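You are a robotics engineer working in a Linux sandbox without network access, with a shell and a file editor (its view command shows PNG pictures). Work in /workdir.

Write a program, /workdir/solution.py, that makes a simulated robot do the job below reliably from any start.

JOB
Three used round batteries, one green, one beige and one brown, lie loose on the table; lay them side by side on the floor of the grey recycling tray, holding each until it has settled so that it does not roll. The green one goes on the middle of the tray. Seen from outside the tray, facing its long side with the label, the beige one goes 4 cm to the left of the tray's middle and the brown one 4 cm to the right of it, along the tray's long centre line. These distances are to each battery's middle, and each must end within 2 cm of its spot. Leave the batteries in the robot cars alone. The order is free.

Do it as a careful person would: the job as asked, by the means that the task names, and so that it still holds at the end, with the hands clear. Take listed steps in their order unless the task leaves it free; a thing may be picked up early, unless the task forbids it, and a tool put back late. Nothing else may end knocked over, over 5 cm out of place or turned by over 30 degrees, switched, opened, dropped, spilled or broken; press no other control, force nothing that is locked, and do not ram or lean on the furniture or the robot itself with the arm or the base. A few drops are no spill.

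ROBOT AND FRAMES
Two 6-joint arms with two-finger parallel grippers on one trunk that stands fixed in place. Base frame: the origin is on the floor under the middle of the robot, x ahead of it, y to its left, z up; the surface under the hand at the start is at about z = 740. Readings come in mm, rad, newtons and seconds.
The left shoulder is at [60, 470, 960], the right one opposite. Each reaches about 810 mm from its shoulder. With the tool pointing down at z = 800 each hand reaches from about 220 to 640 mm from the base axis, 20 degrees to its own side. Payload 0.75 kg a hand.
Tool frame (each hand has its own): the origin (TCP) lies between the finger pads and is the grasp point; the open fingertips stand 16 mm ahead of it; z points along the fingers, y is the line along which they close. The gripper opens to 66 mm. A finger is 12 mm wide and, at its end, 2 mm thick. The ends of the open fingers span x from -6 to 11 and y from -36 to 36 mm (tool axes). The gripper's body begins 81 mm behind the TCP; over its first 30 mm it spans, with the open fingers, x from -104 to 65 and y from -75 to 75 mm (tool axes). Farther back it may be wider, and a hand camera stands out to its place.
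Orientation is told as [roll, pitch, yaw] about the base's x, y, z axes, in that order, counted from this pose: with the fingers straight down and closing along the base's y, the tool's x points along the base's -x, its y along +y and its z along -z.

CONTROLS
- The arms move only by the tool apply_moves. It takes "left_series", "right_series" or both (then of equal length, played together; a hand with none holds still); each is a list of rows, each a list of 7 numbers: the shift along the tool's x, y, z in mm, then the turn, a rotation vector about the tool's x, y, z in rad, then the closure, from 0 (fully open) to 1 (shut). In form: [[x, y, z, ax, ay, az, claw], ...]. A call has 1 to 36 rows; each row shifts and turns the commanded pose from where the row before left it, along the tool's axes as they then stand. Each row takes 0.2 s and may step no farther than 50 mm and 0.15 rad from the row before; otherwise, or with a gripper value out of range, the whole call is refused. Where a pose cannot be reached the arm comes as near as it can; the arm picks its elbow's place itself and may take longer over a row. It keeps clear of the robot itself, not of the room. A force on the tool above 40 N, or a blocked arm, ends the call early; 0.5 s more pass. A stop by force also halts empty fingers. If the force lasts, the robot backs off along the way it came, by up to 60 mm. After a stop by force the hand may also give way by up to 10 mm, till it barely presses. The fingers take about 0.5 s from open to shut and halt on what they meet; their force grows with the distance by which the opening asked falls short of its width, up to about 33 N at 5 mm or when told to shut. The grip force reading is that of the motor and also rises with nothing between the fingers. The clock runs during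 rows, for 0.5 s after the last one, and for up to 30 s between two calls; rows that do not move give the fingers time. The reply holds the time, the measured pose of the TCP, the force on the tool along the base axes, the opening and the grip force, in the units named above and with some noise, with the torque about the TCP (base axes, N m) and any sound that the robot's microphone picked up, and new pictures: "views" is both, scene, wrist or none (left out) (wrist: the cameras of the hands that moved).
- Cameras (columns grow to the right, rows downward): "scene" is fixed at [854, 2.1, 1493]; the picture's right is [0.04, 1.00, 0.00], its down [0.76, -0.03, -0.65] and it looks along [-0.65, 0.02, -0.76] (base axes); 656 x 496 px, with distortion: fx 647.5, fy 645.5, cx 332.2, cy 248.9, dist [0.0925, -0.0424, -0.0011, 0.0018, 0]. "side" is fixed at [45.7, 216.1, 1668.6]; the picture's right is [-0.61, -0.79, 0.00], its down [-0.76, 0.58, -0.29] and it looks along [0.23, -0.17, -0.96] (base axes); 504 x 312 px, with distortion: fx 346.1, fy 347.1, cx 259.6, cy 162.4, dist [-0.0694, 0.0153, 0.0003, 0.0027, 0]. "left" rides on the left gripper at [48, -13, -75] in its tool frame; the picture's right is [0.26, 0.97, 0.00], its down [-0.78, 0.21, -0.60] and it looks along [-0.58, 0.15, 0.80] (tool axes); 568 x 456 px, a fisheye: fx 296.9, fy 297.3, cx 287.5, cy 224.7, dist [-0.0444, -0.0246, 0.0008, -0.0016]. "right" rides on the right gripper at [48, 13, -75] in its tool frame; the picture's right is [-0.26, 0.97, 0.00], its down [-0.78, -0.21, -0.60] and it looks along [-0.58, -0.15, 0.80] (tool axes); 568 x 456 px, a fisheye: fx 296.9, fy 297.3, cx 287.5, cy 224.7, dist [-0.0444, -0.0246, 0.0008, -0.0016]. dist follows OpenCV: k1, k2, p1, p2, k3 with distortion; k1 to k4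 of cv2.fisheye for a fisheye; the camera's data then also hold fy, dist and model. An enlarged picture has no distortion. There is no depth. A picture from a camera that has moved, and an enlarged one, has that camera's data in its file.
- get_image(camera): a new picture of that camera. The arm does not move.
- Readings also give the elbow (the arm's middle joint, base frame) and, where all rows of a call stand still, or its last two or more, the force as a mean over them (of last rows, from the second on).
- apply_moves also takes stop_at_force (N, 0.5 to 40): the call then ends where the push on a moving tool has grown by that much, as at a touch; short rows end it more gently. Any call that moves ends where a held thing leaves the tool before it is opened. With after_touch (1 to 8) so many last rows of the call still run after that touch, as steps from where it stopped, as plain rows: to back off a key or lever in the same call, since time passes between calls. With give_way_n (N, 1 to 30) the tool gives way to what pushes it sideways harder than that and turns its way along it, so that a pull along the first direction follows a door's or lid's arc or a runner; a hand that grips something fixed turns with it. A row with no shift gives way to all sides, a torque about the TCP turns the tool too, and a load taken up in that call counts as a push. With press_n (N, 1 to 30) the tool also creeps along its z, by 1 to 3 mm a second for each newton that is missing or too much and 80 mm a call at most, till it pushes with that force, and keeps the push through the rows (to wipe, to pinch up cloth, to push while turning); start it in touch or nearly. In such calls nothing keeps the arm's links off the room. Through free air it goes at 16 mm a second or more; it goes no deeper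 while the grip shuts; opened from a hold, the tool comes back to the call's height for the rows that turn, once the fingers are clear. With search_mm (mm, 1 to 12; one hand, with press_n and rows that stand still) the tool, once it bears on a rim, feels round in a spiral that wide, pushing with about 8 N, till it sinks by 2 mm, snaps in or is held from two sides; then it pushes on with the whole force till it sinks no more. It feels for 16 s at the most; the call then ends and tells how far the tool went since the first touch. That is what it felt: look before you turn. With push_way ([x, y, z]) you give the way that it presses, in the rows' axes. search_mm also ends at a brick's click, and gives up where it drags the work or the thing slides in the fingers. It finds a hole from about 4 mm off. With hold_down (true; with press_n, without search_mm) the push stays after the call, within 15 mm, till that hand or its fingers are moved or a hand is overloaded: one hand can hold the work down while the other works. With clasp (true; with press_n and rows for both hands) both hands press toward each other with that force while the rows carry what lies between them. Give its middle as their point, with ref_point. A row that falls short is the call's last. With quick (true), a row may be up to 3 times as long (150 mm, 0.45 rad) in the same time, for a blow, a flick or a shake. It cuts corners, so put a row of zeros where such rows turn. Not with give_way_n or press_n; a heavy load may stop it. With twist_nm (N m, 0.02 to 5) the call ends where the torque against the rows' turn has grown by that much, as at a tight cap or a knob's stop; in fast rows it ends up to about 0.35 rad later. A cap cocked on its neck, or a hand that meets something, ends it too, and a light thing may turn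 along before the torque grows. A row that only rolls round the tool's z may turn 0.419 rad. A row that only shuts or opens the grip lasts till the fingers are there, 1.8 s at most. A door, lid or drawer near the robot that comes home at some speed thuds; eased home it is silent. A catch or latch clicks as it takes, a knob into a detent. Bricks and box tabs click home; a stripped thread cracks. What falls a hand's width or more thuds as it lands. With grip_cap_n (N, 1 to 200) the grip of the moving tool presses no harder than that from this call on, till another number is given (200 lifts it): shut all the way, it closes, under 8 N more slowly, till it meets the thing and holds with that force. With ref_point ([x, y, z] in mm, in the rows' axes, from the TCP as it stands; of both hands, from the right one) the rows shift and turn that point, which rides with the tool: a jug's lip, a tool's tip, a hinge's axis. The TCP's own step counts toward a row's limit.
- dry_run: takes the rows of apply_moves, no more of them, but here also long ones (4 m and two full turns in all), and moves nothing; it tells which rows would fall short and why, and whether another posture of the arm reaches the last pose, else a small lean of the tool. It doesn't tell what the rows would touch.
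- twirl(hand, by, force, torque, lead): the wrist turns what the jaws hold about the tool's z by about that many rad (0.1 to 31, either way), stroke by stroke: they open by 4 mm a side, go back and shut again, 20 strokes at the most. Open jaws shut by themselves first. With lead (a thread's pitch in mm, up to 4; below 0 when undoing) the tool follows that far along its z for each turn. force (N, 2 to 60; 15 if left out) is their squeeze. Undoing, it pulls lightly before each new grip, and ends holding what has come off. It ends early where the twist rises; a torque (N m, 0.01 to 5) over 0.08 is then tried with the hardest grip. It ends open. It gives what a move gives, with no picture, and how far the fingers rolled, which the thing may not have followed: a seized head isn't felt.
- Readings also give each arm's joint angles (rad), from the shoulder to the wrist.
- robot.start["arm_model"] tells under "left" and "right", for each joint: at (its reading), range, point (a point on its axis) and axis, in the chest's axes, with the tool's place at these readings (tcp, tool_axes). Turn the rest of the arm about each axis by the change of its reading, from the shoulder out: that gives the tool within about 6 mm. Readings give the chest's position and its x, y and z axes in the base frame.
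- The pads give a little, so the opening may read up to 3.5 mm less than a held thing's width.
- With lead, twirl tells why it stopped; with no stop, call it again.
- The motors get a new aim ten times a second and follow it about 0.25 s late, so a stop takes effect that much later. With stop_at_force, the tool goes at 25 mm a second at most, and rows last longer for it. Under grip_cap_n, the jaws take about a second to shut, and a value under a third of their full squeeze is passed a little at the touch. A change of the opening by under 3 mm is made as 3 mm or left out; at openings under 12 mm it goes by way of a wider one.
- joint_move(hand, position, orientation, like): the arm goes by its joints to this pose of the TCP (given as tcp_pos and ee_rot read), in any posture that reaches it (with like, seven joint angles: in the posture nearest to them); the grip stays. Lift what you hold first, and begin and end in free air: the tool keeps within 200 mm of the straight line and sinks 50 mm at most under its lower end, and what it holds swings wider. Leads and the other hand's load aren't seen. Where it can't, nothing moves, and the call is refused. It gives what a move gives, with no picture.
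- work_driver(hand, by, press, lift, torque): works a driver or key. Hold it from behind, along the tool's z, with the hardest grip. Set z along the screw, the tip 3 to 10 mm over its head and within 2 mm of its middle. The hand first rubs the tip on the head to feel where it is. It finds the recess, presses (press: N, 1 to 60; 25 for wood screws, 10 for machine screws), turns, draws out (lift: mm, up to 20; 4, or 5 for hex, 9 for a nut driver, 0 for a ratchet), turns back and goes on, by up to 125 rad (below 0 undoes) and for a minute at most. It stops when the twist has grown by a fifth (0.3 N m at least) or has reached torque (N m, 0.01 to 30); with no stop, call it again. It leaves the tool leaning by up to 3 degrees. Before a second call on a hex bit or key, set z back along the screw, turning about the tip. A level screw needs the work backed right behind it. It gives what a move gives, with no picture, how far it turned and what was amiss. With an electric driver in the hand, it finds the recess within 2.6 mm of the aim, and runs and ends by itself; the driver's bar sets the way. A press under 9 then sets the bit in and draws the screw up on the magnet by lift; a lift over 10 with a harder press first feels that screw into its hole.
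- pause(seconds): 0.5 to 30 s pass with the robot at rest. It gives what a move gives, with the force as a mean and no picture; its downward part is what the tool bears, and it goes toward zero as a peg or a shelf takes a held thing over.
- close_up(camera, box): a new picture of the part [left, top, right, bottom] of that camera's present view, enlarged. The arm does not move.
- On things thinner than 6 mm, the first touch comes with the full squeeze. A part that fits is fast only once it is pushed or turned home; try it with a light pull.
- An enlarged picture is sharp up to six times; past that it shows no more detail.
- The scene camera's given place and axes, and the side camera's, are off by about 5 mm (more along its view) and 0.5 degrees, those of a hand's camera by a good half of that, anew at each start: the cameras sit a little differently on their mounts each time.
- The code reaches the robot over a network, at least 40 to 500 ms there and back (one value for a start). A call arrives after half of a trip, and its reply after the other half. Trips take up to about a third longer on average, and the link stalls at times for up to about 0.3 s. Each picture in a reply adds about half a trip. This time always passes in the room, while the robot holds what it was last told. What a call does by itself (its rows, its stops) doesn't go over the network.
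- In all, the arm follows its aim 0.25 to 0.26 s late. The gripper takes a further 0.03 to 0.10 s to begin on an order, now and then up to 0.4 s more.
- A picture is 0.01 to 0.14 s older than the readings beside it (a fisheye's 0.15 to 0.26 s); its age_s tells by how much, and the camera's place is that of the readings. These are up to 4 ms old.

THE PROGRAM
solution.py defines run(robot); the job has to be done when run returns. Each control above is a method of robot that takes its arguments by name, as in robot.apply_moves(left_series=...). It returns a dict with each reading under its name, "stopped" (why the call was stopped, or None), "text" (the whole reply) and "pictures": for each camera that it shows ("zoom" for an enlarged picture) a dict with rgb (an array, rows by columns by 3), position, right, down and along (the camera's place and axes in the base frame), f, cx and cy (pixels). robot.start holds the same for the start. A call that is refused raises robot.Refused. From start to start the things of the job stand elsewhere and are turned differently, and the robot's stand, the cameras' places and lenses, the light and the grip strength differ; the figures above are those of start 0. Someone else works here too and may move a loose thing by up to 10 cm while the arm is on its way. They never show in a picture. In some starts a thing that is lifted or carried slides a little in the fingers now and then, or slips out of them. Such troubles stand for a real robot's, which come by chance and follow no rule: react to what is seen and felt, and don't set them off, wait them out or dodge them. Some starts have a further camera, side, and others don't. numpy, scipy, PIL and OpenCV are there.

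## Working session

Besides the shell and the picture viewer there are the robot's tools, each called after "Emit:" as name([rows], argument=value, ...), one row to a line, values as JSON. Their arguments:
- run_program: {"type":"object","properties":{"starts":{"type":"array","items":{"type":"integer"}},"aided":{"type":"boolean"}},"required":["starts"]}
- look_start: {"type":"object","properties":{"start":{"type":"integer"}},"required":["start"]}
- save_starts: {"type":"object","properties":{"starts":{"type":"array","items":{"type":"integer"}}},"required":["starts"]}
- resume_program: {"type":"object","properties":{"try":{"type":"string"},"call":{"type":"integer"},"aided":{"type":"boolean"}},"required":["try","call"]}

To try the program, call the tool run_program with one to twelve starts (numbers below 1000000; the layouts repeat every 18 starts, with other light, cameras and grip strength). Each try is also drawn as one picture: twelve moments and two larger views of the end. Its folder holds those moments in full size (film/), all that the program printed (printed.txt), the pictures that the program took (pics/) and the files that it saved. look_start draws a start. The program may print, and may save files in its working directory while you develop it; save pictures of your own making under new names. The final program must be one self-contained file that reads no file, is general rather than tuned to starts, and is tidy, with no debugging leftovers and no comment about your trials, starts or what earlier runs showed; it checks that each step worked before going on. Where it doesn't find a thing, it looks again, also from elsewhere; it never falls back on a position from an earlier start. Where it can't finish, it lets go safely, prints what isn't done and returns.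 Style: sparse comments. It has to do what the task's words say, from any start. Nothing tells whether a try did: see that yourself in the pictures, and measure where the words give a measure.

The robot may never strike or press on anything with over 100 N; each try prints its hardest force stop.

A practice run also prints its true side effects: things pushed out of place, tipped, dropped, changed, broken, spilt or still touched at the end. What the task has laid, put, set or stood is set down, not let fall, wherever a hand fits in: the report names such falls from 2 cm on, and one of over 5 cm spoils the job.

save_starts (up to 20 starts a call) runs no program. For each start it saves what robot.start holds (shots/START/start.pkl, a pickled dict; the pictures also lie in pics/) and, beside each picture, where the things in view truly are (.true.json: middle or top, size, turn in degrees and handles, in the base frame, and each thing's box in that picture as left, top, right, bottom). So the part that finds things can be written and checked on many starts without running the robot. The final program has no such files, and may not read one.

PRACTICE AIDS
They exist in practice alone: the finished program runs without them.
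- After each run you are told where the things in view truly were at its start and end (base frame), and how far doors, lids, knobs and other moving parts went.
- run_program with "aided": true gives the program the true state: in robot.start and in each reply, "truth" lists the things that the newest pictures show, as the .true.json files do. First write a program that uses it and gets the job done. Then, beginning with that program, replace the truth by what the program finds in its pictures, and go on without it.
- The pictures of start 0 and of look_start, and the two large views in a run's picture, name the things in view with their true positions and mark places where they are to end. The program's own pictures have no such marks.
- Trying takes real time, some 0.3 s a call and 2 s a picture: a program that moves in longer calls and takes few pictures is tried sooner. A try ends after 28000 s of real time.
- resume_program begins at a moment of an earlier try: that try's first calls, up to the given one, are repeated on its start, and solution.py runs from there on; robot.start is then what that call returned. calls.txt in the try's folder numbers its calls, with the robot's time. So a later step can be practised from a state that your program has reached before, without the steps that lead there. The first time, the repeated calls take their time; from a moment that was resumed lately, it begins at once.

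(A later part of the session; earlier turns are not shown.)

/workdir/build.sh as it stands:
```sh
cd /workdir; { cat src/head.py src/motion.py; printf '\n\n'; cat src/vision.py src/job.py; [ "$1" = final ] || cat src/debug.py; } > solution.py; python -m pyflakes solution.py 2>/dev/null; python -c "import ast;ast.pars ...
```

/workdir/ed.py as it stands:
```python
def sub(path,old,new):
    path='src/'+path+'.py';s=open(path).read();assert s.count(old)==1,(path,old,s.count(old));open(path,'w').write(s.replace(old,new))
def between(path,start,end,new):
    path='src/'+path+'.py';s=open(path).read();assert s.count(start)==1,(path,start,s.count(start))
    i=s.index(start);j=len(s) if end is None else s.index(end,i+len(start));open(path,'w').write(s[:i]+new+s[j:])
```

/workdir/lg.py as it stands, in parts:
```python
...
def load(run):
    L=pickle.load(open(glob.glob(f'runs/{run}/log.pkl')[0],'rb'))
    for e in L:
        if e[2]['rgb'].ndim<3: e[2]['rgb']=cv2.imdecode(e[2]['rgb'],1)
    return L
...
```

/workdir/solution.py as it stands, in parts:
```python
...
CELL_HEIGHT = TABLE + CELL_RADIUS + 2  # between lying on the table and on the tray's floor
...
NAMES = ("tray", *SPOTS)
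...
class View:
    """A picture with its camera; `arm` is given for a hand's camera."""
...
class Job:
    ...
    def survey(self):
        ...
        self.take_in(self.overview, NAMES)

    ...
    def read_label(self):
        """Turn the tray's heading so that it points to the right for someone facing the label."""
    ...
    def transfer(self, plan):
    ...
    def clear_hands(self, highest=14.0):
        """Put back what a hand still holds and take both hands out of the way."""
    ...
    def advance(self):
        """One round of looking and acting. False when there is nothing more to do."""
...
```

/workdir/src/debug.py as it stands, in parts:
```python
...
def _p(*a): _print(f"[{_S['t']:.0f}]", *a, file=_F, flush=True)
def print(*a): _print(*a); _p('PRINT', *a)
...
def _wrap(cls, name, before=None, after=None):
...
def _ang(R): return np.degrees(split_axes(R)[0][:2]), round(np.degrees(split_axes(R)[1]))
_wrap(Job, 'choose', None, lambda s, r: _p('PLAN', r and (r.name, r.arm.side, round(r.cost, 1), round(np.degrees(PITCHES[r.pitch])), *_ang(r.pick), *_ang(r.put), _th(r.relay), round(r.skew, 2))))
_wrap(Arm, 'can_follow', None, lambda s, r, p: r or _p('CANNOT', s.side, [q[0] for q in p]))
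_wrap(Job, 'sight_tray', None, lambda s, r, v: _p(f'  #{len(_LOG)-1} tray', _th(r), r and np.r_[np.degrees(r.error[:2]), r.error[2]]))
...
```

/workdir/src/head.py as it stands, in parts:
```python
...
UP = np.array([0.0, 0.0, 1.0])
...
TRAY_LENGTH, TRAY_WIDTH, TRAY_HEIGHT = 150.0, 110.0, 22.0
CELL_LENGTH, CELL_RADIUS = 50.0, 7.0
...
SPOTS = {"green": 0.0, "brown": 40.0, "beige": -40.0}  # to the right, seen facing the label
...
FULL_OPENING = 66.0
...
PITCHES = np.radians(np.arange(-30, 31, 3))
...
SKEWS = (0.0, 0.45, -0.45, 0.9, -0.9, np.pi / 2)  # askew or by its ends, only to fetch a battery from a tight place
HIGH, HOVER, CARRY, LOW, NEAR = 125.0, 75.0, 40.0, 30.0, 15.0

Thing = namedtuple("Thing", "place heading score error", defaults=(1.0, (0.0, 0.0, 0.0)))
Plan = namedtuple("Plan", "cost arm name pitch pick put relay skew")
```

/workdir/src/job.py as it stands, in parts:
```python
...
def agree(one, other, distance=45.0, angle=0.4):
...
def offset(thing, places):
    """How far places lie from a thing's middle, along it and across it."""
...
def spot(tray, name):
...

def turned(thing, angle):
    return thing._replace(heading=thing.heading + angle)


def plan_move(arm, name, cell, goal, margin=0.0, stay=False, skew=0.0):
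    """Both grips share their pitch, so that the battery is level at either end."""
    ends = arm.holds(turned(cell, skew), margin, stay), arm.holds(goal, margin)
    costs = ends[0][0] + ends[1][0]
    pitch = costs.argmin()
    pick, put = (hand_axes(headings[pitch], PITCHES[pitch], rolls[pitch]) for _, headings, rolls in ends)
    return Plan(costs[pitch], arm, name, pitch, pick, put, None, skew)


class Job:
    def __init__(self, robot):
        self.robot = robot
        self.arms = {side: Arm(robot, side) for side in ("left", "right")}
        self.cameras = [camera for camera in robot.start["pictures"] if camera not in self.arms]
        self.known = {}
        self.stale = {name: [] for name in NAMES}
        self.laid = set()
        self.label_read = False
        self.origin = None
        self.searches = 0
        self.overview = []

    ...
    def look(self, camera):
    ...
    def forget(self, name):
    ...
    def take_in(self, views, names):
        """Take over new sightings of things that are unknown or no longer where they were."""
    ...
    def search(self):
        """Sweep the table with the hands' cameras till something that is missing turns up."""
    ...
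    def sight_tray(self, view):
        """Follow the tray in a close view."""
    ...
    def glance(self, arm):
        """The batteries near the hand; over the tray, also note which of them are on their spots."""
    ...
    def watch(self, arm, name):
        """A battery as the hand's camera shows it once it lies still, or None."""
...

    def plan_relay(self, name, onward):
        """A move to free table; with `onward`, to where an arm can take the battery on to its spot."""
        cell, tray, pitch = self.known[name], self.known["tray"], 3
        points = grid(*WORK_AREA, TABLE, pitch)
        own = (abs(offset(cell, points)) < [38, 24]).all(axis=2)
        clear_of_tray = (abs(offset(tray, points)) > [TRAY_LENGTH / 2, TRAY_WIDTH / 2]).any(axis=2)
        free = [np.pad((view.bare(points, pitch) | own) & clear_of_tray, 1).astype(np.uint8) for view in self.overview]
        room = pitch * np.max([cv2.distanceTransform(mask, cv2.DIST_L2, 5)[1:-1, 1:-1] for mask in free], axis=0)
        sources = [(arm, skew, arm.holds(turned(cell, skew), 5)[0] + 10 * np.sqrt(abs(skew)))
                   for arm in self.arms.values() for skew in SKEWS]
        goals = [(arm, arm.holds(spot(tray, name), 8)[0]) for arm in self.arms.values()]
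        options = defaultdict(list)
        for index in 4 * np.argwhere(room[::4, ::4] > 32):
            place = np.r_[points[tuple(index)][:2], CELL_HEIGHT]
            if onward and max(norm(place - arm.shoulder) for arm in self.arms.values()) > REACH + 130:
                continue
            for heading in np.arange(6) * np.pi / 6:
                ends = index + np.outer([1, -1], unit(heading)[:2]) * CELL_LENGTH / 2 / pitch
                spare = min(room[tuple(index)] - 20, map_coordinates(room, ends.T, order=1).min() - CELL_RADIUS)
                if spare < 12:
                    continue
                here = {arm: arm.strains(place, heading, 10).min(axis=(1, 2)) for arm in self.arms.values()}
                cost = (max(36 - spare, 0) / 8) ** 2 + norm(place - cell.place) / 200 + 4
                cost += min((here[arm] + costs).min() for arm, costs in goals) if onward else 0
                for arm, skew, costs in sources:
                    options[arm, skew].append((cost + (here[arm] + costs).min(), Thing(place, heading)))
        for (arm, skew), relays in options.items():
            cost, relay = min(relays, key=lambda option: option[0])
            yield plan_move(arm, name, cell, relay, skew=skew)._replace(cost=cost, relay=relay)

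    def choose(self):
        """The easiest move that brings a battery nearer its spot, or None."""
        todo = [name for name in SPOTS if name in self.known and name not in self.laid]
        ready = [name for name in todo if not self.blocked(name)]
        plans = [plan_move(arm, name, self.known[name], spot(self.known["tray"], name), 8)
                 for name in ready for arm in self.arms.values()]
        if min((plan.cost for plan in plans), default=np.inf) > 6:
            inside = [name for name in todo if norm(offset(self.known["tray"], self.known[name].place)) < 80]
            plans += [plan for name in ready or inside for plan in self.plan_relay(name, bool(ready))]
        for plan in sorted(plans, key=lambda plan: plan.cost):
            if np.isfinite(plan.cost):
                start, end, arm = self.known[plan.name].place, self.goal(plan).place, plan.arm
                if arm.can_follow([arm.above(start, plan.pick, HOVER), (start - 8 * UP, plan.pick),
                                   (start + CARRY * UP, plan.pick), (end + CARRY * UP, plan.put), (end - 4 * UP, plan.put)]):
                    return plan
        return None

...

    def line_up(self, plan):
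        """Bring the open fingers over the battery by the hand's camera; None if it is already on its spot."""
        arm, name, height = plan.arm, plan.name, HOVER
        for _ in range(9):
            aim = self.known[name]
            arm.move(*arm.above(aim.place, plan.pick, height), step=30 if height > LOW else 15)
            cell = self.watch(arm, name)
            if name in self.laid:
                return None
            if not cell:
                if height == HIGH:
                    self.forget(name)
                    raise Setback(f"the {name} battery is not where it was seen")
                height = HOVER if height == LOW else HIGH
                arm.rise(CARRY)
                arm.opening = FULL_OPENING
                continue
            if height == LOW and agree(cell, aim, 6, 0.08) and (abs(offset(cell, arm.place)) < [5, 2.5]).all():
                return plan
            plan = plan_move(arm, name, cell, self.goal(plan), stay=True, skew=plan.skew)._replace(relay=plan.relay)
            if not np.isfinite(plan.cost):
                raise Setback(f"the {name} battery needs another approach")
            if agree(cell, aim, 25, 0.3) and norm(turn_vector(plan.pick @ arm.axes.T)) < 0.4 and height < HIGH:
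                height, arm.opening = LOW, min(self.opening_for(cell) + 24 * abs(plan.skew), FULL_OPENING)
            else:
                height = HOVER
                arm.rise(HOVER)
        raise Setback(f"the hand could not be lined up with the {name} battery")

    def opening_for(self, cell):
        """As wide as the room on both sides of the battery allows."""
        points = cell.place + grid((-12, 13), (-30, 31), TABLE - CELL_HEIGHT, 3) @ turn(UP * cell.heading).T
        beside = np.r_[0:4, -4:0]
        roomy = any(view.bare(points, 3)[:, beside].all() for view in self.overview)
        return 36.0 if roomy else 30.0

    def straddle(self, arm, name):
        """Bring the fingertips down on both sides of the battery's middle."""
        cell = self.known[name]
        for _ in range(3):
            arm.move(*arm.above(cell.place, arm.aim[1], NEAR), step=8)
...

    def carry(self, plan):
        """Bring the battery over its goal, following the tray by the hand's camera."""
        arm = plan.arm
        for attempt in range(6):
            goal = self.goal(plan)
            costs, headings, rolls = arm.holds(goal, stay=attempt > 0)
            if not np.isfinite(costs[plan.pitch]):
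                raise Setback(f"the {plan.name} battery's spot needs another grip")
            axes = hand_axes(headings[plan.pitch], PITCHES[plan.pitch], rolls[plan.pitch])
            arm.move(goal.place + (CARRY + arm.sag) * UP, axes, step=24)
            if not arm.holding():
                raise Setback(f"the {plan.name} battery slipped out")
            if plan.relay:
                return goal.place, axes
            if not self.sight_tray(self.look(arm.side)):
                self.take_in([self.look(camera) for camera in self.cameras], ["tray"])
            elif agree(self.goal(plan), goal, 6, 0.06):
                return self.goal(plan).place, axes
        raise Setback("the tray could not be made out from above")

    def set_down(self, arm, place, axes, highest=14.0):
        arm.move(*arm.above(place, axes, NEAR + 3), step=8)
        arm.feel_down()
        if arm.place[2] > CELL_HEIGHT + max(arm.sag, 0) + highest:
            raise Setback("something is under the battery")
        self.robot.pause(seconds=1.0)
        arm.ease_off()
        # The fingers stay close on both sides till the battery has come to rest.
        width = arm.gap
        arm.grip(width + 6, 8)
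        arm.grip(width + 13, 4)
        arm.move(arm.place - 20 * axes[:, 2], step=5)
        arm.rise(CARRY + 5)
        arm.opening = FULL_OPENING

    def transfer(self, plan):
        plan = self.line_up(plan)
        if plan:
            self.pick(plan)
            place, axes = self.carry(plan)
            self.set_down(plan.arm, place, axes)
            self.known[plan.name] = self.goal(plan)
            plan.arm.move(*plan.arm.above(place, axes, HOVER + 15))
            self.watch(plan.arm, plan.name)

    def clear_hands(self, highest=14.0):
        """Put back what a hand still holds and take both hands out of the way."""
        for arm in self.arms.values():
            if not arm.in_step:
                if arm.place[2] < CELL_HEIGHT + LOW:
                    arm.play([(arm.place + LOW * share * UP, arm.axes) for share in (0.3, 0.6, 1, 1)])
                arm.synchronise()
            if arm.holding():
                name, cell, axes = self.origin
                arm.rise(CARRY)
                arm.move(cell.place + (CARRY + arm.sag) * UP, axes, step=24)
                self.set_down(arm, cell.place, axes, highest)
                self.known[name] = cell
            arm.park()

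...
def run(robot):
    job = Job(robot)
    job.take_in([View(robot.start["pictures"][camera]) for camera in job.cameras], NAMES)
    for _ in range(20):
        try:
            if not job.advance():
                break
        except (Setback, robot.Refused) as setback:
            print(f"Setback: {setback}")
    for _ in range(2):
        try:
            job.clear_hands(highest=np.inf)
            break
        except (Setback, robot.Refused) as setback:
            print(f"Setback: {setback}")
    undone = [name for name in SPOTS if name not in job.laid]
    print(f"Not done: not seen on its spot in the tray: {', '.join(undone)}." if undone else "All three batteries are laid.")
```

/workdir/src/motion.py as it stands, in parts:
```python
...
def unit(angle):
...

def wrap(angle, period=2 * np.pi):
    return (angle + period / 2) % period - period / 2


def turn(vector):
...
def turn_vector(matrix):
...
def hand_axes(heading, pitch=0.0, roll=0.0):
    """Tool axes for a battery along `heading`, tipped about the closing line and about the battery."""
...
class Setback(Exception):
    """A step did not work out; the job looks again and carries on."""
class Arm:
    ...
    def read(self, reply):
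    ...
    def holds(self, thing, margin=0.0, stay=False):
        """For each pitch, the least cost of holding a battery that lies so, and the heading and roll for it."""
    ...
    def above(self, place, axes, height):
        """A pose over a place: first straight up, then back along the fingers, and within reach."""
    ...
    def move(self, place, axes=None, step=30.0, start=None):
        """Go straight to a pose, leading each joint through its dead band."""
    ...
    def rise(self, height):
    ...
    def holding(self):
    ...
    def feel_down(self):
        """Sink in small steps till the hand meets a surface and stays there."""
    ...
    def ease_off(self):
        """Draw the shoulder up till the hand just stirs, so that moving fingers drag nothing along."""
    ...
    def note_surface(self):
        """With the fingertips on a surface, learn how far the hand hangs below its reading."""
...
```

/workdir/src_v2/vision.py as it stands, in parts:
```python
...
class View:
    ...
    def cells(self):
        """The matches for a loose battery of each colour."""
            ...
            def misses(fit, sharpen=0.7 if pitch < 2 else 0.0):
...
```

```bash
cd /workdir && cat > t16.py <<'EOF'
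import re,numpy as np
T={1:((349,39,-172),(346,38),(391,43),(309,31)),3:((352,-23,15),(348,-23),(306,-24),(386,-12)),4:((388,109,-176),(390,109),(431,115),(347,107)),5:((349,18,-9),(348,23),(308,26),(386,16)),6:((343,120,157),(341,113),(380,101),(306,132)),7:((365,60,173),(357,60),(406,56),(318,58)),12:((326,72,-6),(321,67),(288,73),(369,68)),15:((308,138,-163),(302,136),(341,150),(272,125)),16:((389,106,-166),(391,107),(427,115),(352,101)),17:((338,2,40),(344,9),(307,-26),(372,33))}
u=lambda d:np.array([np.cos(np.radians(d)),np.sin(np.radians(d))])
v=lambda s:np.array([float(x) for x in s.split()])
for s,(t,*B) in T.items():
    L=open(f'runs/019_start{s}/debug.txt').read().split('PLAN ');R={}
    for seg in L[1:]:
        m=re.match(r"\('(\w+)', '(\w+)', \S+, (-?\d+), array\(.*?\), (-?\d+), array\(.*?\), (-?\d+), None",seg)
        if not m or seg.count('eased')<2 or 'shut' not in seg: continue
        n,arm,p,h0,h1=m.groups();h0=int(h0);h1=int(h1)
        pre,post=seg.split('shut',1)
        if 'eased' not in post: continue
        l=pre.strip().split('\n')[-2];mm=re.search(r"at \[(.*?)\].*'%s': '\[(.*?)\] (-?\d+)d"%n,l)
        off=(v(mm[2])-v(re.match(r' \[(.*?)\]',post)[1])[:2])@u(h0) if mm else np.nan
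        k={'green':0,'beige':-40,'brown':40}[n];e=np.array(B[['green','beige','brown'].index(n)])-(np.array(t[:2])+k*u(t[2]))
        tr=re.findall(r'tray \[(.*?)\] (-?\d+)d',post.split('touch')[0])[-1];g=v(tr[0])+k*u(int(tr[1]));d=v(re.search(r'eased \[(.*?)\]',post)[1])[:2]-g
        fin=re.findall(r"tray \[(.*?)\] (-?\d+)d.*\n.*'%s': '\[(.*?)\]"%n,post);f=v(fin[-1][2])-v(fin[-1][0])-k*u(int(fin[-1][1])) if fin else np.array([np.nan]*2)
        R[n]=f"{s:2} {n:5} {arm[0]} p{p:>3} inhand {off:5.1f} | hand-goal {d@u(h1):5.1f} {d@u(h1+90):5.1f} | true {e@u(h1):5.1f} {e@u(h1+90):5.1f} | seen {f@u(h1):5.1f} {f@u(h1+90):5.1f}"
    print('\n'.join(R.values()))
EOF
python t16.py
```

```text
 1 beige l p  0 inhand   1.8 | hand-goal   0.8  -0.2 | true   1.9   2.1 | seen   2.0   2.5
 1 brown r p -6 inhand  -1.2 | hand-goal  -0.6   0.8 | true  -2.3   0.8 | seen  -1.2   0.4
 1 green r p -6 inhand   1.0 | hand-goal  -0.2   0.0 | true  -0.6   3.1 | seen  -1.1   2.9
 3 green r p  0 inhand   4.8 | hand-goal   0.3   0.8 | true   1.0   3.9 | seen   2.6   3.1
 3 brown r p -3 inhand   5.3 | hand-goal   0.4   2.7 | true   2.2   4.1 | seen   3.9   4.2
 3 beige l p -9 inhand   2.5 | hand-goal  -1.4  -1.5 | true -11.3  -3.7 | seen  -8.5  -4.9
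 4 beige l p  0 inhand   2.7 | hand-goal  -1.2   1.4 | true  -3.0   3.3 | seen  -2.6   3.9
 4 green l p -3 inhand   2.5 | hand-goal   1.7   1.3 | true   0.1   2.0 | seen   2.9   2.6
 4 brown l p -3 inhand   1.5 | hand-goal   1.4   0.2 | true  -0.8  -1.1 | seen   0.9  -1.2
 5 beige l p  0 inhand   2.2 | hand-goal  -2.0  -1.7 | true  -1.5  -1.8 | seen  -0.6  -2.9
 5 green r p -6 inhand   3.9 | hand-goal  -1.6   1.6 | true   4.8   1.8 | seen   6.9   2.3
 5 brown r p -9 inhand   3.0 | hand-goal  -0.9   3.0 | true   4.1   2.7 | seen   6.4   2.2
 6 beige l p  0 inhand   4.8 | hand-goal   0.0   0.3 | true   3.0   1.5 | seen   3.8   2.9
 6 brown l p-12 inhand   6.0 | hand-goal   0.2   1.3 | true   3.5   1.0 | seen   6.9  -0.1
 6 green l p-21 inhand   3.0 | hand-goal   2.6   3.7 | true   7.3   0.5 | seen  11.2   1.0
 7 beige l p  0 inhand  -0.4 | hand-goal  -0.4  -0.7 | true  -1.0   1.2 | seen  -0.9   2.3
 7 brown r p-12 inhand  -6.1 | hand-goal  -1.1   2.2 | true  -7.7   6.4 | seen  -6.6   4.5
 7 green r p-15 inhand  -7.2 | hand-goal   2.8   1.1 | true  -1.7   7.8 | seen   0.7   6.4
12 beige l p  0 inhand   3.4 | hand-goal  -0.3   0.6 | true   3.0   2.1 | seen   5.2  -0.2
12 green r p-15 inhand  -5.2 | hand-goal   0.5  -0.2 | true  -6.0   3.7 | seen  -4.9   2.9
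12 brown r p-18 inhand  -7.5 | hand-goal   4.6  -2.1 | true   1.0  -3.1 | seen   2.2  -3.8
15 beige l p  0 inhand   1.3 | hand-goal  -0.9  -2.0 | true  -1.7  -5.0 | seen   0.3  -3.9
15 green l p-12 inhand   4.5 | hand-goal   0.6   0.3 | true  -0.3  -6.3 | seen   3.6  -5.4
15 brown l p  3 inhand   5.0 | hand-goal  -0.3   2.9 | true   2.1   1.6 | seen   2.4   1.5
16 beige l p  0 inhand   1.3 | hand-goal  -1.4  -0.3 | true   0.5  -1.0 | seen   2.4   0.4
16 brown l p-18 inhand  -1.6 | hand-goal   2.1   1.4 | true  -3.9   3.1 | seen   0.9   2.3
16 green l p-21 inhand  -3.9 | hand-goal   0.4   0.3 | true  -0.4   2.2 | seen   3.5   1.9
17 green r p  0 inhand  -1.0 | hand-goal  -1.1  -0.9 | true   1.3  -9.1 | seen   1.3  -8.1
17 beige l p  0 inhand  -1.3 | hand-goal   0.0  -0.6 | true   1.6  -1.6 | seen   2.2  -2.1
17 brown r p -3 inhand  -1.2 | hand-goal  -1.8   0.8 | true   2.1  -5.9 | seen   1.3  -7.1
```

```bash
cd /workdir && rm -rf src_v2 && cp -r src src_v2 && python - <<'EOF'
from ed import *
between('head','SKEWS = ','HIGH, HOVER','')
sub('head','''Plan = namedtuple("Plan", "cost arm name pitch pick put relay skew")
''','''Plan = namedtuple("Plan", "cost arm name grip pitch pick put relay")
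Grip = namedtuple("Grip", "cost skew shift opening")

# By skew against the battery: cost, shift along and across it, and opening.
# A grip askew or by the ends only serves to fetch a battery from a tight place.
GRIPS = {
    0.0: [(0, 0, 0, 34), (0.7, 0, 0, 27)] + [(2, along, across, 28) for along in (-12, 0, 12) for across in (-3, 3)],
    np.pi / 2: [(6 + abs(across) / 8, 0, across, 63) for across in (0, -4, 4)],
    **{np.pi / 2 + skew: [(9, 0, across, 66) for across in (-2, 2)] for skew in (-0.25, 0.25)},
    **{skew: [(10, 0, 0, 34 + 22 * abs(skew))] for skew in (-0.9, -0.45, 0.45, 0.9)},
}
''')
between('job','def turned(','class Job','''def turned(thing, angle):
    return thing._replace(heading=thing.heading + angle)


def handle(cell, grip):
    return Thing(cell.place + grip.shift, cell.heading + grip.skew)


def plan_move(arm, name, cell, grip, goal, margin=0.0, stay=False):
    """Both ends share their pitch, so that the battery is level at either."""
    ends = arm.holds(handle(cell, grip), margin, stay), arm.holds(goal, margin)
    costs = ends[0][0] + ends[1][0] + grip.cost
    pitch = costs.argmin()
    pick, put = (hand_axes(headings[pitch], PITCHES[pitch], rolls[pitch]) for _, headings, rolls in ends)
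    return Plan(costs[pitch], arm, name, grip, pitch, pick, put, None)


''')
sub('job','''        self.origin = None
''','''        self.origin = None
        self.misses = []
''')
sub('job','''    def plan_relay(self, name, onward):''','''    def finger_room(self, name, grip):
        """How far the space between the open fingers' backs keeps from the tray's walls and the other batteries."""
        cell, tray, half = self.known[name], self.known["tray"], grip.opening / 2 + 6
        place, heading = handle(cell, grip)[:2]
        points = place + np.array([[x, y, 0] for x in (-7, 7) for y in np.linspace(-half, half, 15)]) @ turn(UP * heading).T

        def outside(thing, length, width, places=points):
            return (abs(offset(thing, places)) - [length / 2, width / 2]).max(axis=-1)

        walls = tray, TRAY_LENGTH - 3, TRAY_WIDTH - 3
        others = [self.known[other] for other in SPOTS if other != name and other in self.known]
        return np.min([outside(*walls) * np.sign(outside(*walls, cell.place)) - 1.5]
                      + [outside(other, CELL_LENGTH, 2 * CELL_RADIUS) for other in others])

    def grip_for(self, name, skew=0.0):
        """The grip with this skew that has most room and has failed least on the battery where it lies."""
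        cell, grips = self.known[name], []
        missed = [grip for where, grip in self.misses if grip.skew == skew and agree(where, cell, 20)]
        for cost, along, across, opening in GRIPS[skew]:
            grip = Grip(cost, skew, turn(UP * cell.heading) @ [along, across, 0], opening)
            cost += sum(10 if norm(grip.shift - other.shift) < 2.5 else 4 for other in missed)
            grips.append(grip._replace(cost=cost + (max(5 - self.finger_room(name, grip), 0) / 2) ** 2))
        return min(grips, key=lambda grip: grip.cost)

    def plan_relay(self, name, onward):''')
between('job','        sources = [(arm, skew','        goals = ','''        grips = {skew: self.grip_for(name, skew) for skew in GRIPS}
        sources = [(arm, skew, arm.holds(handle(cell, grip), 5)[0] + grip.cost)
                   for arm in self.arms.values() for skew, grip in grips.items()]
''')
sub('job','plan_move(arm, name, cell, relay, skew=skew)','plan_move(arm, name, cell, grips[skew], relay)')
sub('job','self.known[name], spot(self.known["tray"], name), 8)','self.known[name], self.grip_for(name), spot(self.known["tray"], name), 8)')
sub('job','self.known[plan.name].place, self.goal(plan).place, plan.arm','self.known[plan.name].place + plan.grip.shift, self.goal(plan).place, plan.arm')
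between('job','    def line_up(','    def carry(','''    def line_up(self, plan):
        """Bring the open fingers over the battery by the hand's camera; None if it is already on its spot."""
        arm, name, height = plan.arm, plan.name, HOVER
        for _ in range(9):
            aim, grip = self.known[name], plan.grip
            arm.move(*arm.above(aim.place + grip.shift, plan.pick, height), step=30 if height > LOW else 15)
            cell = self.watch(arm, name)
            if name in self.laid:
                return None
            if not cell:
                if height == HIGH:
                    self.forget(name)
                    raise Setback(f"the {name} battery is not where it was seen")
                height = HOVER if height == LOW else HIGH
                arm.rise(CARRY)
                arm.opening = FULL_OPENING
                continue
            if height > LOW:
                grip = self.grip_for(name, grip.skew)
            elif agree(cell, aim, 6, 0.08) and (abs(offset(cell, arm.place - grip.shift)) < [5, 2.5]).all():
                return plan
            cramped = grip.cost > plan.grip.cost + 5
            plan = plan_move(arm, name, cell, grip, self.goal(plan), stay=True)._replace(relay=plan.relay)
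            if cramped or not np.isfinite(plan.cost):
                raise Setback(f"the {name} battery needs another approach")
            if agree(cell, aim, 25, 0.3) and norm(turn_vector(plan.pick @ arm.axes.T)) < 0.4 and height < HIGH:
                height, arm.opening = LOW, grip.opening
            else:
                height = HOVER
                arm.rise(HOVER)
        raise Setback(f"the hand could not be lined up with the {name} battery")

    def straddle(self, arm, name, grip):
        """Bring the fingertips down on both sides of the battery."""
        cell = self.known[name]
        for _ in range(3):
            arm.move(*arm.above(cell.place + grip.shift, arm.aim[1], NEAR), step=8)
            arm.feel_down()
            arm.ease_off()
            arm.note_surface()
            seen = self.glance(arm).get(name, cell)
            if arm.sag > 19 or not agree(seen, cell, 25, 0.25):
                break
            cell = self.known[name] = seen
            if (abs(offset(cell, arm.place)) < [10 + norm(grip.shift), 6.5]).all():
                return cell
            arm.move(arm.place + LOW * UP, step=8)
        raise Setback(f"the fingers did not come down on both sides of the {name} battery")

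    def pick(self, plan):
        """Lift the battery, and tell how far its middle lies from the fingers along the tool's x."""
        arm, name, grip = plan.arm, plan.name, plan.grip
        self.misses.append((self.known[name], grip))
        cell = self.straddle(arm, name, grip)
        self.origin = name, cell, arm.place - arm.sag * UP, arm.aim[1]
        arm.grip(0, 5)
        for _ in range(3):
            if arm.gap > 2 * CELL_RADIUS + 2:
                arm.move(arm.place + 1.5 * UP)
        if not 2 * CELL_RADIUS - 4 < arm.gap < (CELL_LENGTH if grip.skew else 2 * CELL_RADIUS) + 2:
            arm.grip(grip.opening)
            raise Setback(f"the fingers did not close on the {name} battery")
        self.misses.pop()
        del self.known[name]
        self.stale[name] = [other for view in self.overview for other in view.cells[name] if not agree(other, cell, angle=np.pi)]
        inset = (cell.place - arm.place) @ level(arm.axes[:, 0])
        arm.move(arm.place + CARRY * UP, step=10)
        return inset

''')
between('job','    def carry(','    def set_down(','''    def carry(self, plan, inset):
        """Bring the battery over its goal, following the tray by the hand's camera."""
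        arm = plan.arm
        for attempt in range(6):
            goal = self.goal(plan)
            costs, headings, rolls = arm.holds(goal, stay=attempt > 0)
            if not np.isfinite(costs[plan.pitch]):
                raise Setback(f"the {plan.name} battery's spot needs another grip")
            axes = hand_axes(headings[plan.pitch], PITCHES[plan.pitch], rolls[plan.pitch])
            aside = inset * level(axes[:, 0])
            arm.move(goal.place - aside + (CARRY + arm.sag) * UP, axes, step=24)
            if not arm.holding():
                raise Setback(f"the {plan.name} battery slipped out")
            if plan.relay:
                return goal.place - aside, axes
            if not self.sight_tray(self.look(arm.side)):
                self.take_in([self.look(camera) for camera in self.cameras], ["tray"])
            elif agree(self.goal(plan), goal, 6, 0.06):
                return self.goal(plan).place - aside, axes
        raise Setback("the tray could not be made out from above")

''')
sub('job','''            self.pick(plan)
            place, axes = self.carry(plan)
''','''            place, axes = self.carry(plan, self.pick(plan))
''')
sub('job','''            if not arm.in_step:
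''','''            if not arm.in_step:
                if "tray" in self.known and norm(arm.place - self.known["tray"].place) < 150:
                    self.laid.clear()
''')
sub('job','''                name, cell, axes = self.origin
''','''                name, cell, place, axes = self.origin
''')
sub('job','''arm.move(cell.place + (CARRY + arm.sag) * UP, axes, step=24)
                self.set_down(arm, cell.place, axes, highest)''','''arm.move(place + (CARRY + arm.sag) * UP, axes, step=24)
                self.set_down(arm, place, axes, highest)''')
sub('job','range(20)','range(30)')
sub('motion','''def wrap(''','''def level(vector):
    return unit(np.arctan2(vector[1], vector[0]))


def wrap(''')
sub('debug',"round(r.skew, 2))))","round(r.grip.skew, 2), r.grip.shift[:2], r.grip.opening, round(float(r.grip.cost), 1))))")
sub('debug',"round(r.cost, 1)","round(float(r.cost), 1)")
sub('debug',"_wrap(Arm, 'can_follow'","_wrap(Job, 'pick', lambda s, p: _p('  GRIP', round(p.grip.skew, 2), p.grip.shift[:2], p.grip.opening, round(float(p.grip.cost), 1), 'room %.1f' % s.finger_room(p.name, p.grip)))\n_wrap(Arm, 'can_follow'")
EOF
sh build.sh; sed -i 's/p.skew/p.grip.skew/' t6.py; OMP_NUM_THREADS=1 python t6.py | cut -c1-150 | sed -n '1p;9p;11p;12p;15p;16p'; OMP_NUM_THREADS=1 python t6.py | grep -c FAIL
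```

```text
0 | beige l c0.0 p0 r0,0 | green r c3.7 p-3 r0,9 | brown r c8.8 p0 r0,0 ->[330. -84.] 120 sk0.0 | brown l c2.7 p-18 r0,0  0.3
8 | beige l c2.4 p0 r-9,0 | brown r c4.5 p0 r0,0 ->[294. -24.] 90 sk0.0 | brown l c0.0 p0 r0,0 | green r c5.0 p0 r0,0 ->[282. -24.] 90 sk0.0 | green l
10 | beige l c0.1 p0 r0,0 | green r c0.8 p-9 r0,0 | brown r c6.8 p-9 r6,12  0.4
11 | beige l c0.6 p0 r0,-3 | green l c4.0 p-18 r3,0 | brown r c7.8 p-12 r-6,0 ->[330.  12.] 90 sk0.0 | brown l c0.3 p0 r0,0  0.6
14 | green r c0.0 p0 r0,0 | brown r c0.1 p0 r0,0 | beige l c5.6 p0 r0,0 ->[282.  72.] 60 sk0.0 | beige r c0.9 p-9 r0,0  0.6
15 | beige l c0.1 p0 r0,0 | green l c1.5 p-12 r3,0 | brown l c2.2 p-12 r3,-3  0.0
0
```

```bash
cd /workdir && cat > src/stage.py <<'EOF'

_run2 = _run
def _run(robot):
    n = [s for s in range(78) if norm(np.array(_pk.load(open(f'/workdir/shots/{s}/start.pkl', 'rb'))['left_tcp_pos']) - robot.start['left_tcp_pos']) < 1.0][0]
    name, mode, along, across, ang = STAGE[n]
    job = Job(robot); job.take_in([View(robot.start["pictures"][c]) for c in job.cameras], NAMES)
    job.clear_hands(); job.survey(); job.read_label()
    arm = job.arms['right']
    other = 'green' if name == 'brown' else 'brown'
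    def retry(f):
        for _ in range(4):
            try: f(); return
            except Setback as e: _p('STAGE setback', e); job.clear_hands(); job.survey()
    retry(lambda: job.transfer(plan_move(arm, other, job.known[other], job.grip_for(other), spot(job.known['tray'], other))))
    job.clear_hands(); job.survey()
    t = job.known['tray']; base = job.known[other].place if mode == 'near' else t.place
    place = np.r_[(base + turn(UP * t.heading) @ [along, across, 0])[:2], CELL_HEIGHT]
    def put():
        skew = 0.0 if mode == 'drop' else np.pi / 2
        goal = Thing(place, t.heading + np.radians(ang) + skew)
        plan = plan_move(arm, name, job.known[name], job.grip_for(name, skew), goal)._replace(relay=goal)
        if mode == 'drop':
            plan = job.line_up(plan); job.carry(plan, job.pick(plan)); arm.move(arm.place + [12, 8, 0]); arm.grip(40, 4); arm.rise(HOVER); job.known[name] = goal
            robot.pause(seconds=2); job.glance(arm); job.laid.clear()
        else: job.transfer(plan)
    retry(put)
    job.clear_hands(); _p('STAGED'); job.misses = []
    for _ in range(25):
        try:
            if not job.advance(): break
        except (Setback, robot.Refused) as setback: print(f"Setback: {setback}")
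    job.clear_hands(); print(job.laid)
EOF
sh build.sh; cat src/stage.py >> solution.py; cat >> solution.py <<'EOF'
STAGE = {19: ('green', 'end', -5, 42, 0), 23: ('green', 'end', -15, -65, 0), 20: ('brown', 'near', 16, 4, 90), 25: ('green', 'drop', -30, 20, 20)}
EOF
```

```text
(no output)
```

Emit:
run_program(starts=[19,23,20,25])

```text
start 19: the program ran to its end; ended at 450 s after 336 calls; force stops 0; side effects: none; picture: runs/020_start19/film.png
truly, at the start (base frame, mm): rechargeable battery middle [319.0, -101.0, 747.0], turned -90.0 degrees; grey recycling tray floor top [349.0, 39.0, 742.0], turned -172.0 degrees; alkaline battery middle [403.0, 361.0, 747.0], turned -90.0 degrees; alkaline battery middle [458.0, -60.0, 747.0], turned -90.0 degrees; empty tape core middle [535.0, -171.0, 749.0], turned -90.0 degrees; grey recycling tray middle [349.0, 39.0, 751.0], turned -172.0 degrees; insulating tape middle [590.0, -106.0, 749.0], turned -90.0 degrees; tester plunger middle [575.0, -239.0, 759.0], slid to -0.0 (shut 0.0, open 8.0); marker pen middle [530.0, 244.0, 749.0], turned -70.0 degrees; pliers middle [527.0, 64.0, 748.0], turned -98.0 degrees; battery tester middle [575.0, -281.0, 753.0], turned -90.0 degrees; cross screwdriver middle [525.0, 414.0, 755.0], turned -78.0 degrees; jumper wire middle [800.0, -150.0, 809.0]; drive wheel middle [781.0, -189.0, 773.0], turned to -0.0 degrees (shut 0.0, open 360.0); jumper wire middle [821.0, -175.0, 861.0]; parked car block battery middle [809.0, -170.0, 800.0], turned -91.0 degrees
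truly, at the end (base frame, mm): rechargeable battery middle [343.0, 43.0, 751.0], turned 97.0 degrees; grey recycling tray floor top [350.0, 34.0, 742.0], turned -172.0 degrees; alkaline battery middle [384.0, 50.0, 751.0], turned -83.0 degrees; alkaline battery middle [311.0, 44.0, 751.0], turned -81.0 degrees; cross screwdriver middle [525.0, 414.0, 755.0], turned -78.0 degrees; kitchen scale tare button middle [324.0, 635.0, 759.0], slid to -0.0 (shut 0.0, open 2.0); blue battery tray middle [555.0, -500.0, 751.0], turned -90.0 degrees; kitchen scale middle [410.0, 690.0, 749.0], turned -90.0 degrees; marker pen middle [530.0, 244.0, 749.0], turned -70.0 degrees; sponge middle [435.0, -690.0, 756.0]; battery tester middle [575.0, -281.0, 753.0], turned -90.0 degrees; tester plunger middle [575.0, -239.0, 759.0], slid to -0.0 (shut 0.0, open 8.0); empty tape core middle [535.0, -171.0, 749.0], turned -90.0 degrees; test wheel middle [705.0, -426.0, 790.0], turned to -0.0 degrees (shut 0.0, open 360.0); sprung charger contact middle [549.0, -737.0, 760.0], slid to -0.0 (shut 0.0, open 3.0); motor test rig middle [725.0, -400.0, 770.0], turned -90.0 degrees
truly, parts that move: tester plunger slides from 0 (shut) to 8 (open) mm: -0 at the start, -0 to -0 on the way, -0 at the end; drive wheel turns from 0 (shut) to 360 (open) degrees: -0 at the start, -0 to -0 on the way, -0 at the end; kitchen scale tare button slides from 0 (shut) to 2 (open) mm: -0 at the start, -0 to -0 on the way, -0 at the end; test wheel turns from 0 (shut) to 360 (open) degrees: -0 at the start, -0 to -0 on the way, -0 at the end; charger lid turns from 0 (shut) to 105 (open) degrees: -0 at the start, -0 to -0 on the way, -0 at the end; sprung charger contact slides from 0 (shut) to 3 (open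) mm: -0 at the start, -0 to -0 on the way, -0 at the end
Setback: the left arm was stopped: stopped in row 9 (left hand): the held thing left the tool; the commanded pose is now the measured one
{'brown', 'beige', 'green'}

start 23: the program ran to its end; ended at 456 s after 343 calls; force stops 0; side effects: none; picture: runs/020_start23/film.png
truly, at the start (base frame, mm): rechargeable battery middle [419.0, -114.0, 747.0], turned -90.0 degrees; grey recycling tray floor top [348.0, 19.0, 742.0], turned -9.0 degrees; alkaline battery middle [313.0, 357.0, 747.0], turned -90.0 degrees; alkaline battery middle [371.0, -202.0, 747.0], turned -90.0 degrees; marker pen middle [484.0, 260.0, 749.0], turned -70.0 degrees; pliers middle [481.0, 80.0, 748.0], turned -98.0 degrees; grey recycling tray middle [348.0, 19.0, 751.0], turned -9.0 degrees; empty tape core middle [489.0, -155.0, 749.0], turned -90.0 degrees; insulating tape middle [544.0, -90.0, 749.0], turned -90.0 degrees; cross screwdriver middle [479.0, 430.0, 755.0], turned -78.0 degrees; tester plunger middle [529.0, -223.0, 759.0], slid to -0.0 (shut 0.0, open 8.0); battery tester middle [529.0, -265.0, 753.0], turned -90.0 degrees
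truly, at the end (base frame, mm): rechargeable battery middle [345.0, 21.0, 751.0], turned -100.0 degrees; grey recycling tray floor top [348.0, 18.0, 742.0], turned -9.0 degrees; alkaline battery middle [313.0, 30.0, 751.0], turned -101.0 degrees; alkaline battery middle [386.0, 9.0, 751.0], turned -96.0 degrees; cross screwdriver middle [479.0, 430.0, 755.0], turned -78.0 degrees; marker pen middle [484.0, 260.0, 749.0], turned -70.0 degrees; kitchen scale tare button middle [374.0, 685.0, 759.0], slid to -0.0 (shut 0.0, open 2.0); sponge middle [485.0, -640.0, 756.0]; battery tester middle [529.0, -265.0, 753.0], turned -90.0 degrees; tester plunger middle [529.0, -223.0, 759.0], slid to -0.0 (shut 0.0, open 8.0); blue battery tray middle [605.0, -450.0, 751.0], turned -90.0 degrees; empty tape core middle [489.0, -155.0, 749.0], turned -90.0 degrees; kitchen scale middle [460.0, 740.0, 749.0], turned -90.0 degrees; pliers middle [481.0, 80.0, 748.0], turned -98.0 degrees; sprung charger contact middle [599.0, -687.0, 760.0], slid to -0.0 (shut 0.0, open 3.0); charger lid middle [624.0, -705.0, 772.0], turned to -0.0 degrees (shut 0.0, open 105.0)
truly, parts that move: tester plunger slides from 0 (shut) to 8 (open) mm: -0 at the start, -0 to -0 on the way, -0 at the end; kitchen scale tare button slides from 0 (shut) to 2 (open) mm: -0 at the start, -0 to -0 on the way, -0 at the end; charger lid turns from 0 (shut) to 105 (open) degrees: -0 at the start, -0 to -0 on the way, -0 at the end; test wheel turns from 0 (shut) to 360 (open) degrees: -0 at the start, -0 to -0 on the way, -0 at the end; drive wheel turns from 0 (shut) to 360 (open) degrees: -0 at the start, -0 to -0 on the way, -0 at the end; sprung charger contact slides from 0 (shut) to 3 (open) mm: -0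 at the start, -0 to -0 on the way, -0 at the end
Setback: the right arm was stopped: stopped in row 12 (right hand): the held thing left the tool; the commanded pose is now the measured one
{'green', 'brown', 'beige'}

start 20: the program ran to its end; ended at 402 s after 276 calls; force stops 0; side effects: none; picture: runs/020_start20/film.png
truly, at the start (base frame, mm): rechargeable battery middle [290.0, -167.0, 747.0], turned -90.0 degrees; grey recycling tray floor top [290.0, 31.0, 742.0], turned -105.0 degrees; alkaline battery middle [339.0, 169.0, 747.0], turned -90.0 degrees; alkaline battery middle [343.0, -218.0, 747.0], turned -90.0 degrees; pliers middle [423.0, 30.0, 748.0], turned -98.0 degrees; marker pen middle [426.0, 210.0, 749.0], turned -70.0 degrees; empty tape core middle [431.0, -205.0, 749.0], turned -90.0 degrees; grey recycling tray middle [290.0, 31.0, 751.0], turned -105.0 degrees; insulating tape middle [486.0, -140.0, 749.0], turned -90.0 degrees; tester plunger middle [471.0, -273.0, 759.0], slid to -0.0 (shut 0.0, open 8.0); battery tester middle [471.0, -315.0, 753.0], turned -90.0 degrees; cross screwdriver middle [421.0, 380.0, 755.0], turned -78.0 degrees; distance sensor middle [793.0, 101.0, 792.0], turned -92.0 degrees; computer power plug middle [751.0, 262.0, 744.0], turned -54.0 degrees; jumper wire middle [829.0, 73.0, 827.0]; wireless module middle [822.0, 96.0, 792.0], turned -92.0 degrees
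truly, at the end (base frame, mm): rechargeable battery middle [288.0, 35.0, 751.0], turned 165.0 degrees; grey recycling tray floor top [290.0, 32.0, 742.0], turned -105.0 degrees; alkaline battery middle [297.0, 75.0, 751.0], turned -16.0 degrees; alkaline battery middle [279.0, -6.0, 751.0], turned 166.0 degrees; cross screwdriver middle [421.0, 380.0, 755.0], turned -78.0 degrees; battery tester middle [471.0, -315.0, 753.0], turned -90.0 degrees; tester plunger middle [471.0, -273.0, 759.0], slid to -0.0 (shut 0.0, open 8.0); kitchen scale tare button middle [324.0, 635.0, 759.0], slid to -0.0 (shut 0.0, open 2.0); blue battery tray middle [555.0, -500.0, 751.0], turned -90.0 degrees; empty tape core middle [431.0, -205.0, 749.0], turned -90.0 degrees; marker pen middle [426.0, 210.0, 749.0], turned -70.0 degrees; sponge middle [435.0, -690.0, 756.0]; kitchen scale middle [410.0, 690.0, 749.0], turned -90.0 degrees; insulating tape middle [486.0, -140.0, 749.0], turned -90.0 degrees; test wheel middle [705.0, -426.0, 790.0], turned to -0.0 degrees (shut 0.0, open 360.0); sprung charger contact middle [549.0, -737.0, 760.0], slid to -0.0 (shut 0.0, open 3.0)
truly, parts that move: tester plunger slides from 0 (shut) to 8 (open) mm: -0 at the start, -0 to -0 on the way, -0 at the end; kitchen scale tare button slides from 0 (shut) to 2 (open) mm: -0 at the start, -0 to -0 on the way, -0 at the end; drive wheel turns from 0 (shut) to 360 (open) degrees: -0 at the start, -0 to -0 on the way, -0 at the end; test wheel turns from 0 (shut) to 360 (open) degrees: -0 at the start, -0 to -0 on the way, -0 at the end; sprung charger contact slides from 0 (shut) to 3 (open) mm: -0 at the start, -0 to -0 on the way, -0 at the end
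{'green', 'brown', 'beige'}

start 25: the program ran to its end; ended at 265 s after 190 calls; force stops 0; side effects: none; picture: runs/020_start25/film.png
truly, at the start (base frame, mm): rechargeable battery middle [295.0, -203.0, 747.0], turned -90.0 degrees; grey recycling tray floor top [364.0, 59.0, 742.0], turned 173.0 degrees; alkaline battery middle [358.0, 251.0, 747.0], turned -90.0 degrees; alkaline battery middle [331.0, -63.0, 747.0], turned -90.0 degrees; empty tape core middle [498.0, -155.0, 749.0], turned -90.0 degrees; tester plunger middle [538.0, -223.0, 759.0], slid to -0.0 (shut 0.0, open 8.0); insulating tape middle [553.0, -90.0, 749.0], turned -90.0 degrees; battery tester middle [538.0, -265.0, 753.0], turned -90.0 degrees; grey recycling tray middle [364.0, 59.0, 751.0], turned 173.0 degrees; pliers middle [490.0, 80.0, 748.0], turned -98.0 degrees; marker pen middle [493.0, 260.0, 749.0], turned -70.0 degrees; blue battery tray middle [555.0, -450.0, 751.0], turned -90.0 degrees; test wheel middle [705.0, -376.0, 790.0], turned to -0.0 degrees (shut 0.0, open 360.0); cross screwdriver middle [488.0, 430.0, 755.0], turned -78.0 degrees; drive wheel middle [781.0, -139.0, 773.0], turned to -0.0 degrees (shut 0.0, open 360.0); motor test rig middle [725.0, -350.0, 770.0], turned -90.0 degrees
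truly, at the end (base frame, mm): rechargeable battery middle [369.0, 59.0, 751.0], turned 84.0 degrees; grey recycling tray floor top [365.0, 58.0, 742.0], turned 173.0 degrees; alkaline battery middle [405.0, 54.0, 751.0], turned -97.0 degrees; alkaline battery middle [316.0, 65.0, 751.0], turned -94.0 degrees; cross screwdriver middle [488.0, 430.0, 755.0], turned -78.0 degrees; sponge middle [435.0, -640.0, 756.0]; blue battery tray middle [555.0, -450.0, 751.0], turned -90.0 degrees; marker pen middle [493.0, 260.0, 749.0], turned -70.0 degrees; battery tester middle [538.0, -265.0, 753.0], turned -90.0 degrees; tester plunger middle [538.0, -223.0, 759.0], slid to -0.0 (shut 0.0, open 8.0); kitchen scale middle [410.0, 740.0, 749.0], turned -90.0 degrees; sprung charger contact middle [549.0, -687.0, 760.0], slid to -0.0 (shut 0.0, open 3.0); empty tape core middle [498.0, -155.0, 749.0], turned -90.0 degrees; charger lid middle [574.0, -705.0, 772.0], turned to -0.0 degrees (shut 0.0, open 105.0); battery charger middle [570.0, -705.0, 754.0], turned -90.0 degrees; test wheel middle [705.0, -376.0, 790.0], turned to -0.0 degrees (shut 0.0, open 360.0)
truly, parts that move: tester plunger slides from 0 (shut) to 8 (open) mm: -0 at the start, -0 to -0 on the way, -0 at the end; test wheel turns from 0 (shut) to 360 (open) degrees: -0 at the start, -0 to -0 on the way, -0 at the end; drive wheel turns from 0 (shut) to 360 (open) degrees: -0 at the start, -0 to -0 on the way, -0 at the end; kitchen scale tare button slides from 0 (shut) to 2 (open) mm: -0 at the start, -0 to -0 on the way, -0 at the end; charger lid turns from 0 (shut) to 105 (open) degrees: -0 at the start, -0 to -0 on the way, -0 at the end; sprung charger contact slides from 0 (shut) to 3 (open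) mm: -0 at the start, -0 to -0 on the way, -0 at the end
{'beige', 'green', 'brown'}
```

```bash
cd /workdir && cat > sm.py <<'EOF'
import sys,re
f=sys.argv[1];L=open(f+'/debug.txt').read().split('\n')
if any('STAGED' in l for l in L): L=L[[i for i,l in enumerate(L) if 'STAGED' in l][0]:]
lo,hi=(map(float,sys.argv[2:4])) if len(sys.argv)>2 else (0,1e9)
for i,l in enumerate(L):
    if not l or not lo<=float(l[1:l.index(']')])<=hi: continue
    if any(k in l for k in('PLAN','PRINT','FORGET','SEARCH','CANNOT','GRIP','shut')) or (' at [' in l and 'err [0. 0. 0.]' in l):
        l=re.sub(r'array\((.*?)\)',r'\1',l).replace('err [0. 0. 0.] ','').replace("'",'');print(re.sub(r' +',' ',l)[:165])
EOF
for s in 19 23 20 25; do echo == $s; python sm.py runs/020_start$s | grep -v "PLAN (beige" | tail -12; done
```

```text
== 19
[309] PLAN (green, left, 0.1, 0, [ 0., -0.], -120, [ 0., -0.], -80, None, 0.0, [0., 0.], 34, 0.0)
[318] GRIP 0.0 [0. 0.] 34 0.0 room 57.5
[337] #59 at [314.5 169.7 748.1] gap 34 sag -1.0 {green: [314.2 168.6] 60d s0.77 off[1.1 0.2]} {brown, beige}
[339] shut [314.9 169.4 748.4] gap 13.2
[341] PRINT Setback: the left arm was stopped: stopped in row 9 (left hand): the held thing left the tool; the commanded pose is now the measured one
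[348] PLAN (brown, left, 0.0, 0, [ 0., -0.], -78, [ 0., -0.], -80, None, 0.0, [0., 0.], 34, 0.0)
[372] PLAN (green, left, 0.1, 0, [ 0., -0.], -110, [ 0., -0.], -80, None, 0.0, [0., 0.], 34, 0.0)
[381] GRIP 0.0 [0. 0.] 34 0.0 room 69.8
[400] #74 at [305.2 180.6 747.9] gap 34 sag -1.2 {green: [305.9 177.7] 74d s0.76 off[2.6 1.5]} {brown, beige}
[402] shut [305.4 180.3 748. ] gap 12.8
[437] PLAN (brown, left, 0.7, 0, [ 0., -0.], -79, [ 0., -0.], -81, None, 0.0, [0., 0.], 27, 0.7)
[450] PRINT {brown, beige, green}
== 23
[266] #38 at [333.7 -66.6 745.9] gap 28 sag -3.9 {green: [323.6 -59.7] 171d s0.52 off[-11. 5.3]} {beige, brown}
[268] shut [334.2 -65. 746.4] gap 12.8
[274] PRINT Setback: the right arm was stopped: stopped in row 12 (right hand): the held thing left the tool; the commanded pose is now the measured one
[280] PLAN (brown, left, 0.5, -6, [-6. , 0.3], -93, [-6. , 0.4], -94, None, 0.0, [0., 0.], 34, 0.0)
[294] PLAN (green, left, 2.2, 0, [ 0., -0.], 27, [ 0., -0.], -100, None, 0.0, [9.4, 8.1], 28, 2.0)
[308] GRIP 0.0 [9.2 8.3] 28 2.0 room 4.2
[326] #51 at [342.3 17.6 751.7] gap 28 sag 2.6 {green: [331.7 8.2] -150d s0.37 off[-13.8 -2.7]} {beige, brown}
[328] shut [342.5 17.9 752.1] gap 12.8
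[390] GRIP 0.0 [8. 9.4] 28 9.7 room -2.0
[409] #64 at [308.3 61. 752.8] gap 28 sag 3.6 {} {green, brown}
[411] shut [308.5 60.8 753. ] gap 13.1
[456] PRINT {green, brown, beige}
== 20
[186] GRIP 0.0 [0. 0.] 34 0.0 room 52.0
[206] #32 at [339.7 168.7 748.2] gap 34 sag -0.9 {beige: [341. 159.] 91d s0.47 off[9.8 1.1]} {green}
[209] shut [339.3 167.9 748.8] gap 13.1
[254] PLAN (brown, right, 10.8, 0, [ 0., -0.], 79, [ 0., -0.], 30, [ 318. -108.] 30d s1.00, 1.57, [0., 0.], 63, 6.0)
[267] GRIP 1.57 [0. 0.] 63 6.0 room 7.4
[279] #43 at [291.8 16.3 753.1] gap 63 sag 4.0 {green: [291.4 36.5] 165d s0.40 off[-5.5 19.5], brown: [289.5 13.6] 167d s0.31 off[-1.6 -3.2]} {green, beige}
[282] shut [292. 16.6 753.5] gap 49.0
[327] PLAN (brown, right, 0.2, 0, [ 0., -0.], 120, [ 0., -0.], -12, None, 0.0, [0., 0.], 34, 0.0)
[338] GRIP 0.0 [0. 0.] 34 0.0 room 38.1
[355] #52 at [ 309.3 -105.3 748.1] gap 34 sag -0.9 {brown: [ 308.7 -104.4] 119d s0.86 off[-1.1 -0. ]} {green, beige}
[357] shut [ 309.5 -104.5 748.5] gap 13.1
[401] PRINT {green, brown, beige}
== 25
[132] PLAN (green, left, 0.1, 0, [ 0., -0.], 10, [ 0., -0.], -101, None, 0.0, [0., 0.], 34, 0.0)
[143] GRIP 0.0 [0. 0.] 34 0.0 room 20.1
[155] #30 at [388.6 38.8 753.9] gap 34 sag 4.8 {green: [386. 37.1] -168d s0.52 off[-2.9 -1.1]} {brown}
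[157] shut [389.4 38. 754.3] gap 12.9
[209] GRIP 0.0 [0. 0.] 34 0.0 room 127.5
[226] #42 at [358.6 243.9 748.8] gap 34 sag -0.2 {beige: [356. 243.9] 90d s0.92 off[-0. -2.6]} {green, brown}
[228] shut [358.8 243.4 749. ] gap 12.9
[265] PRINT {beige, green, brown}
```

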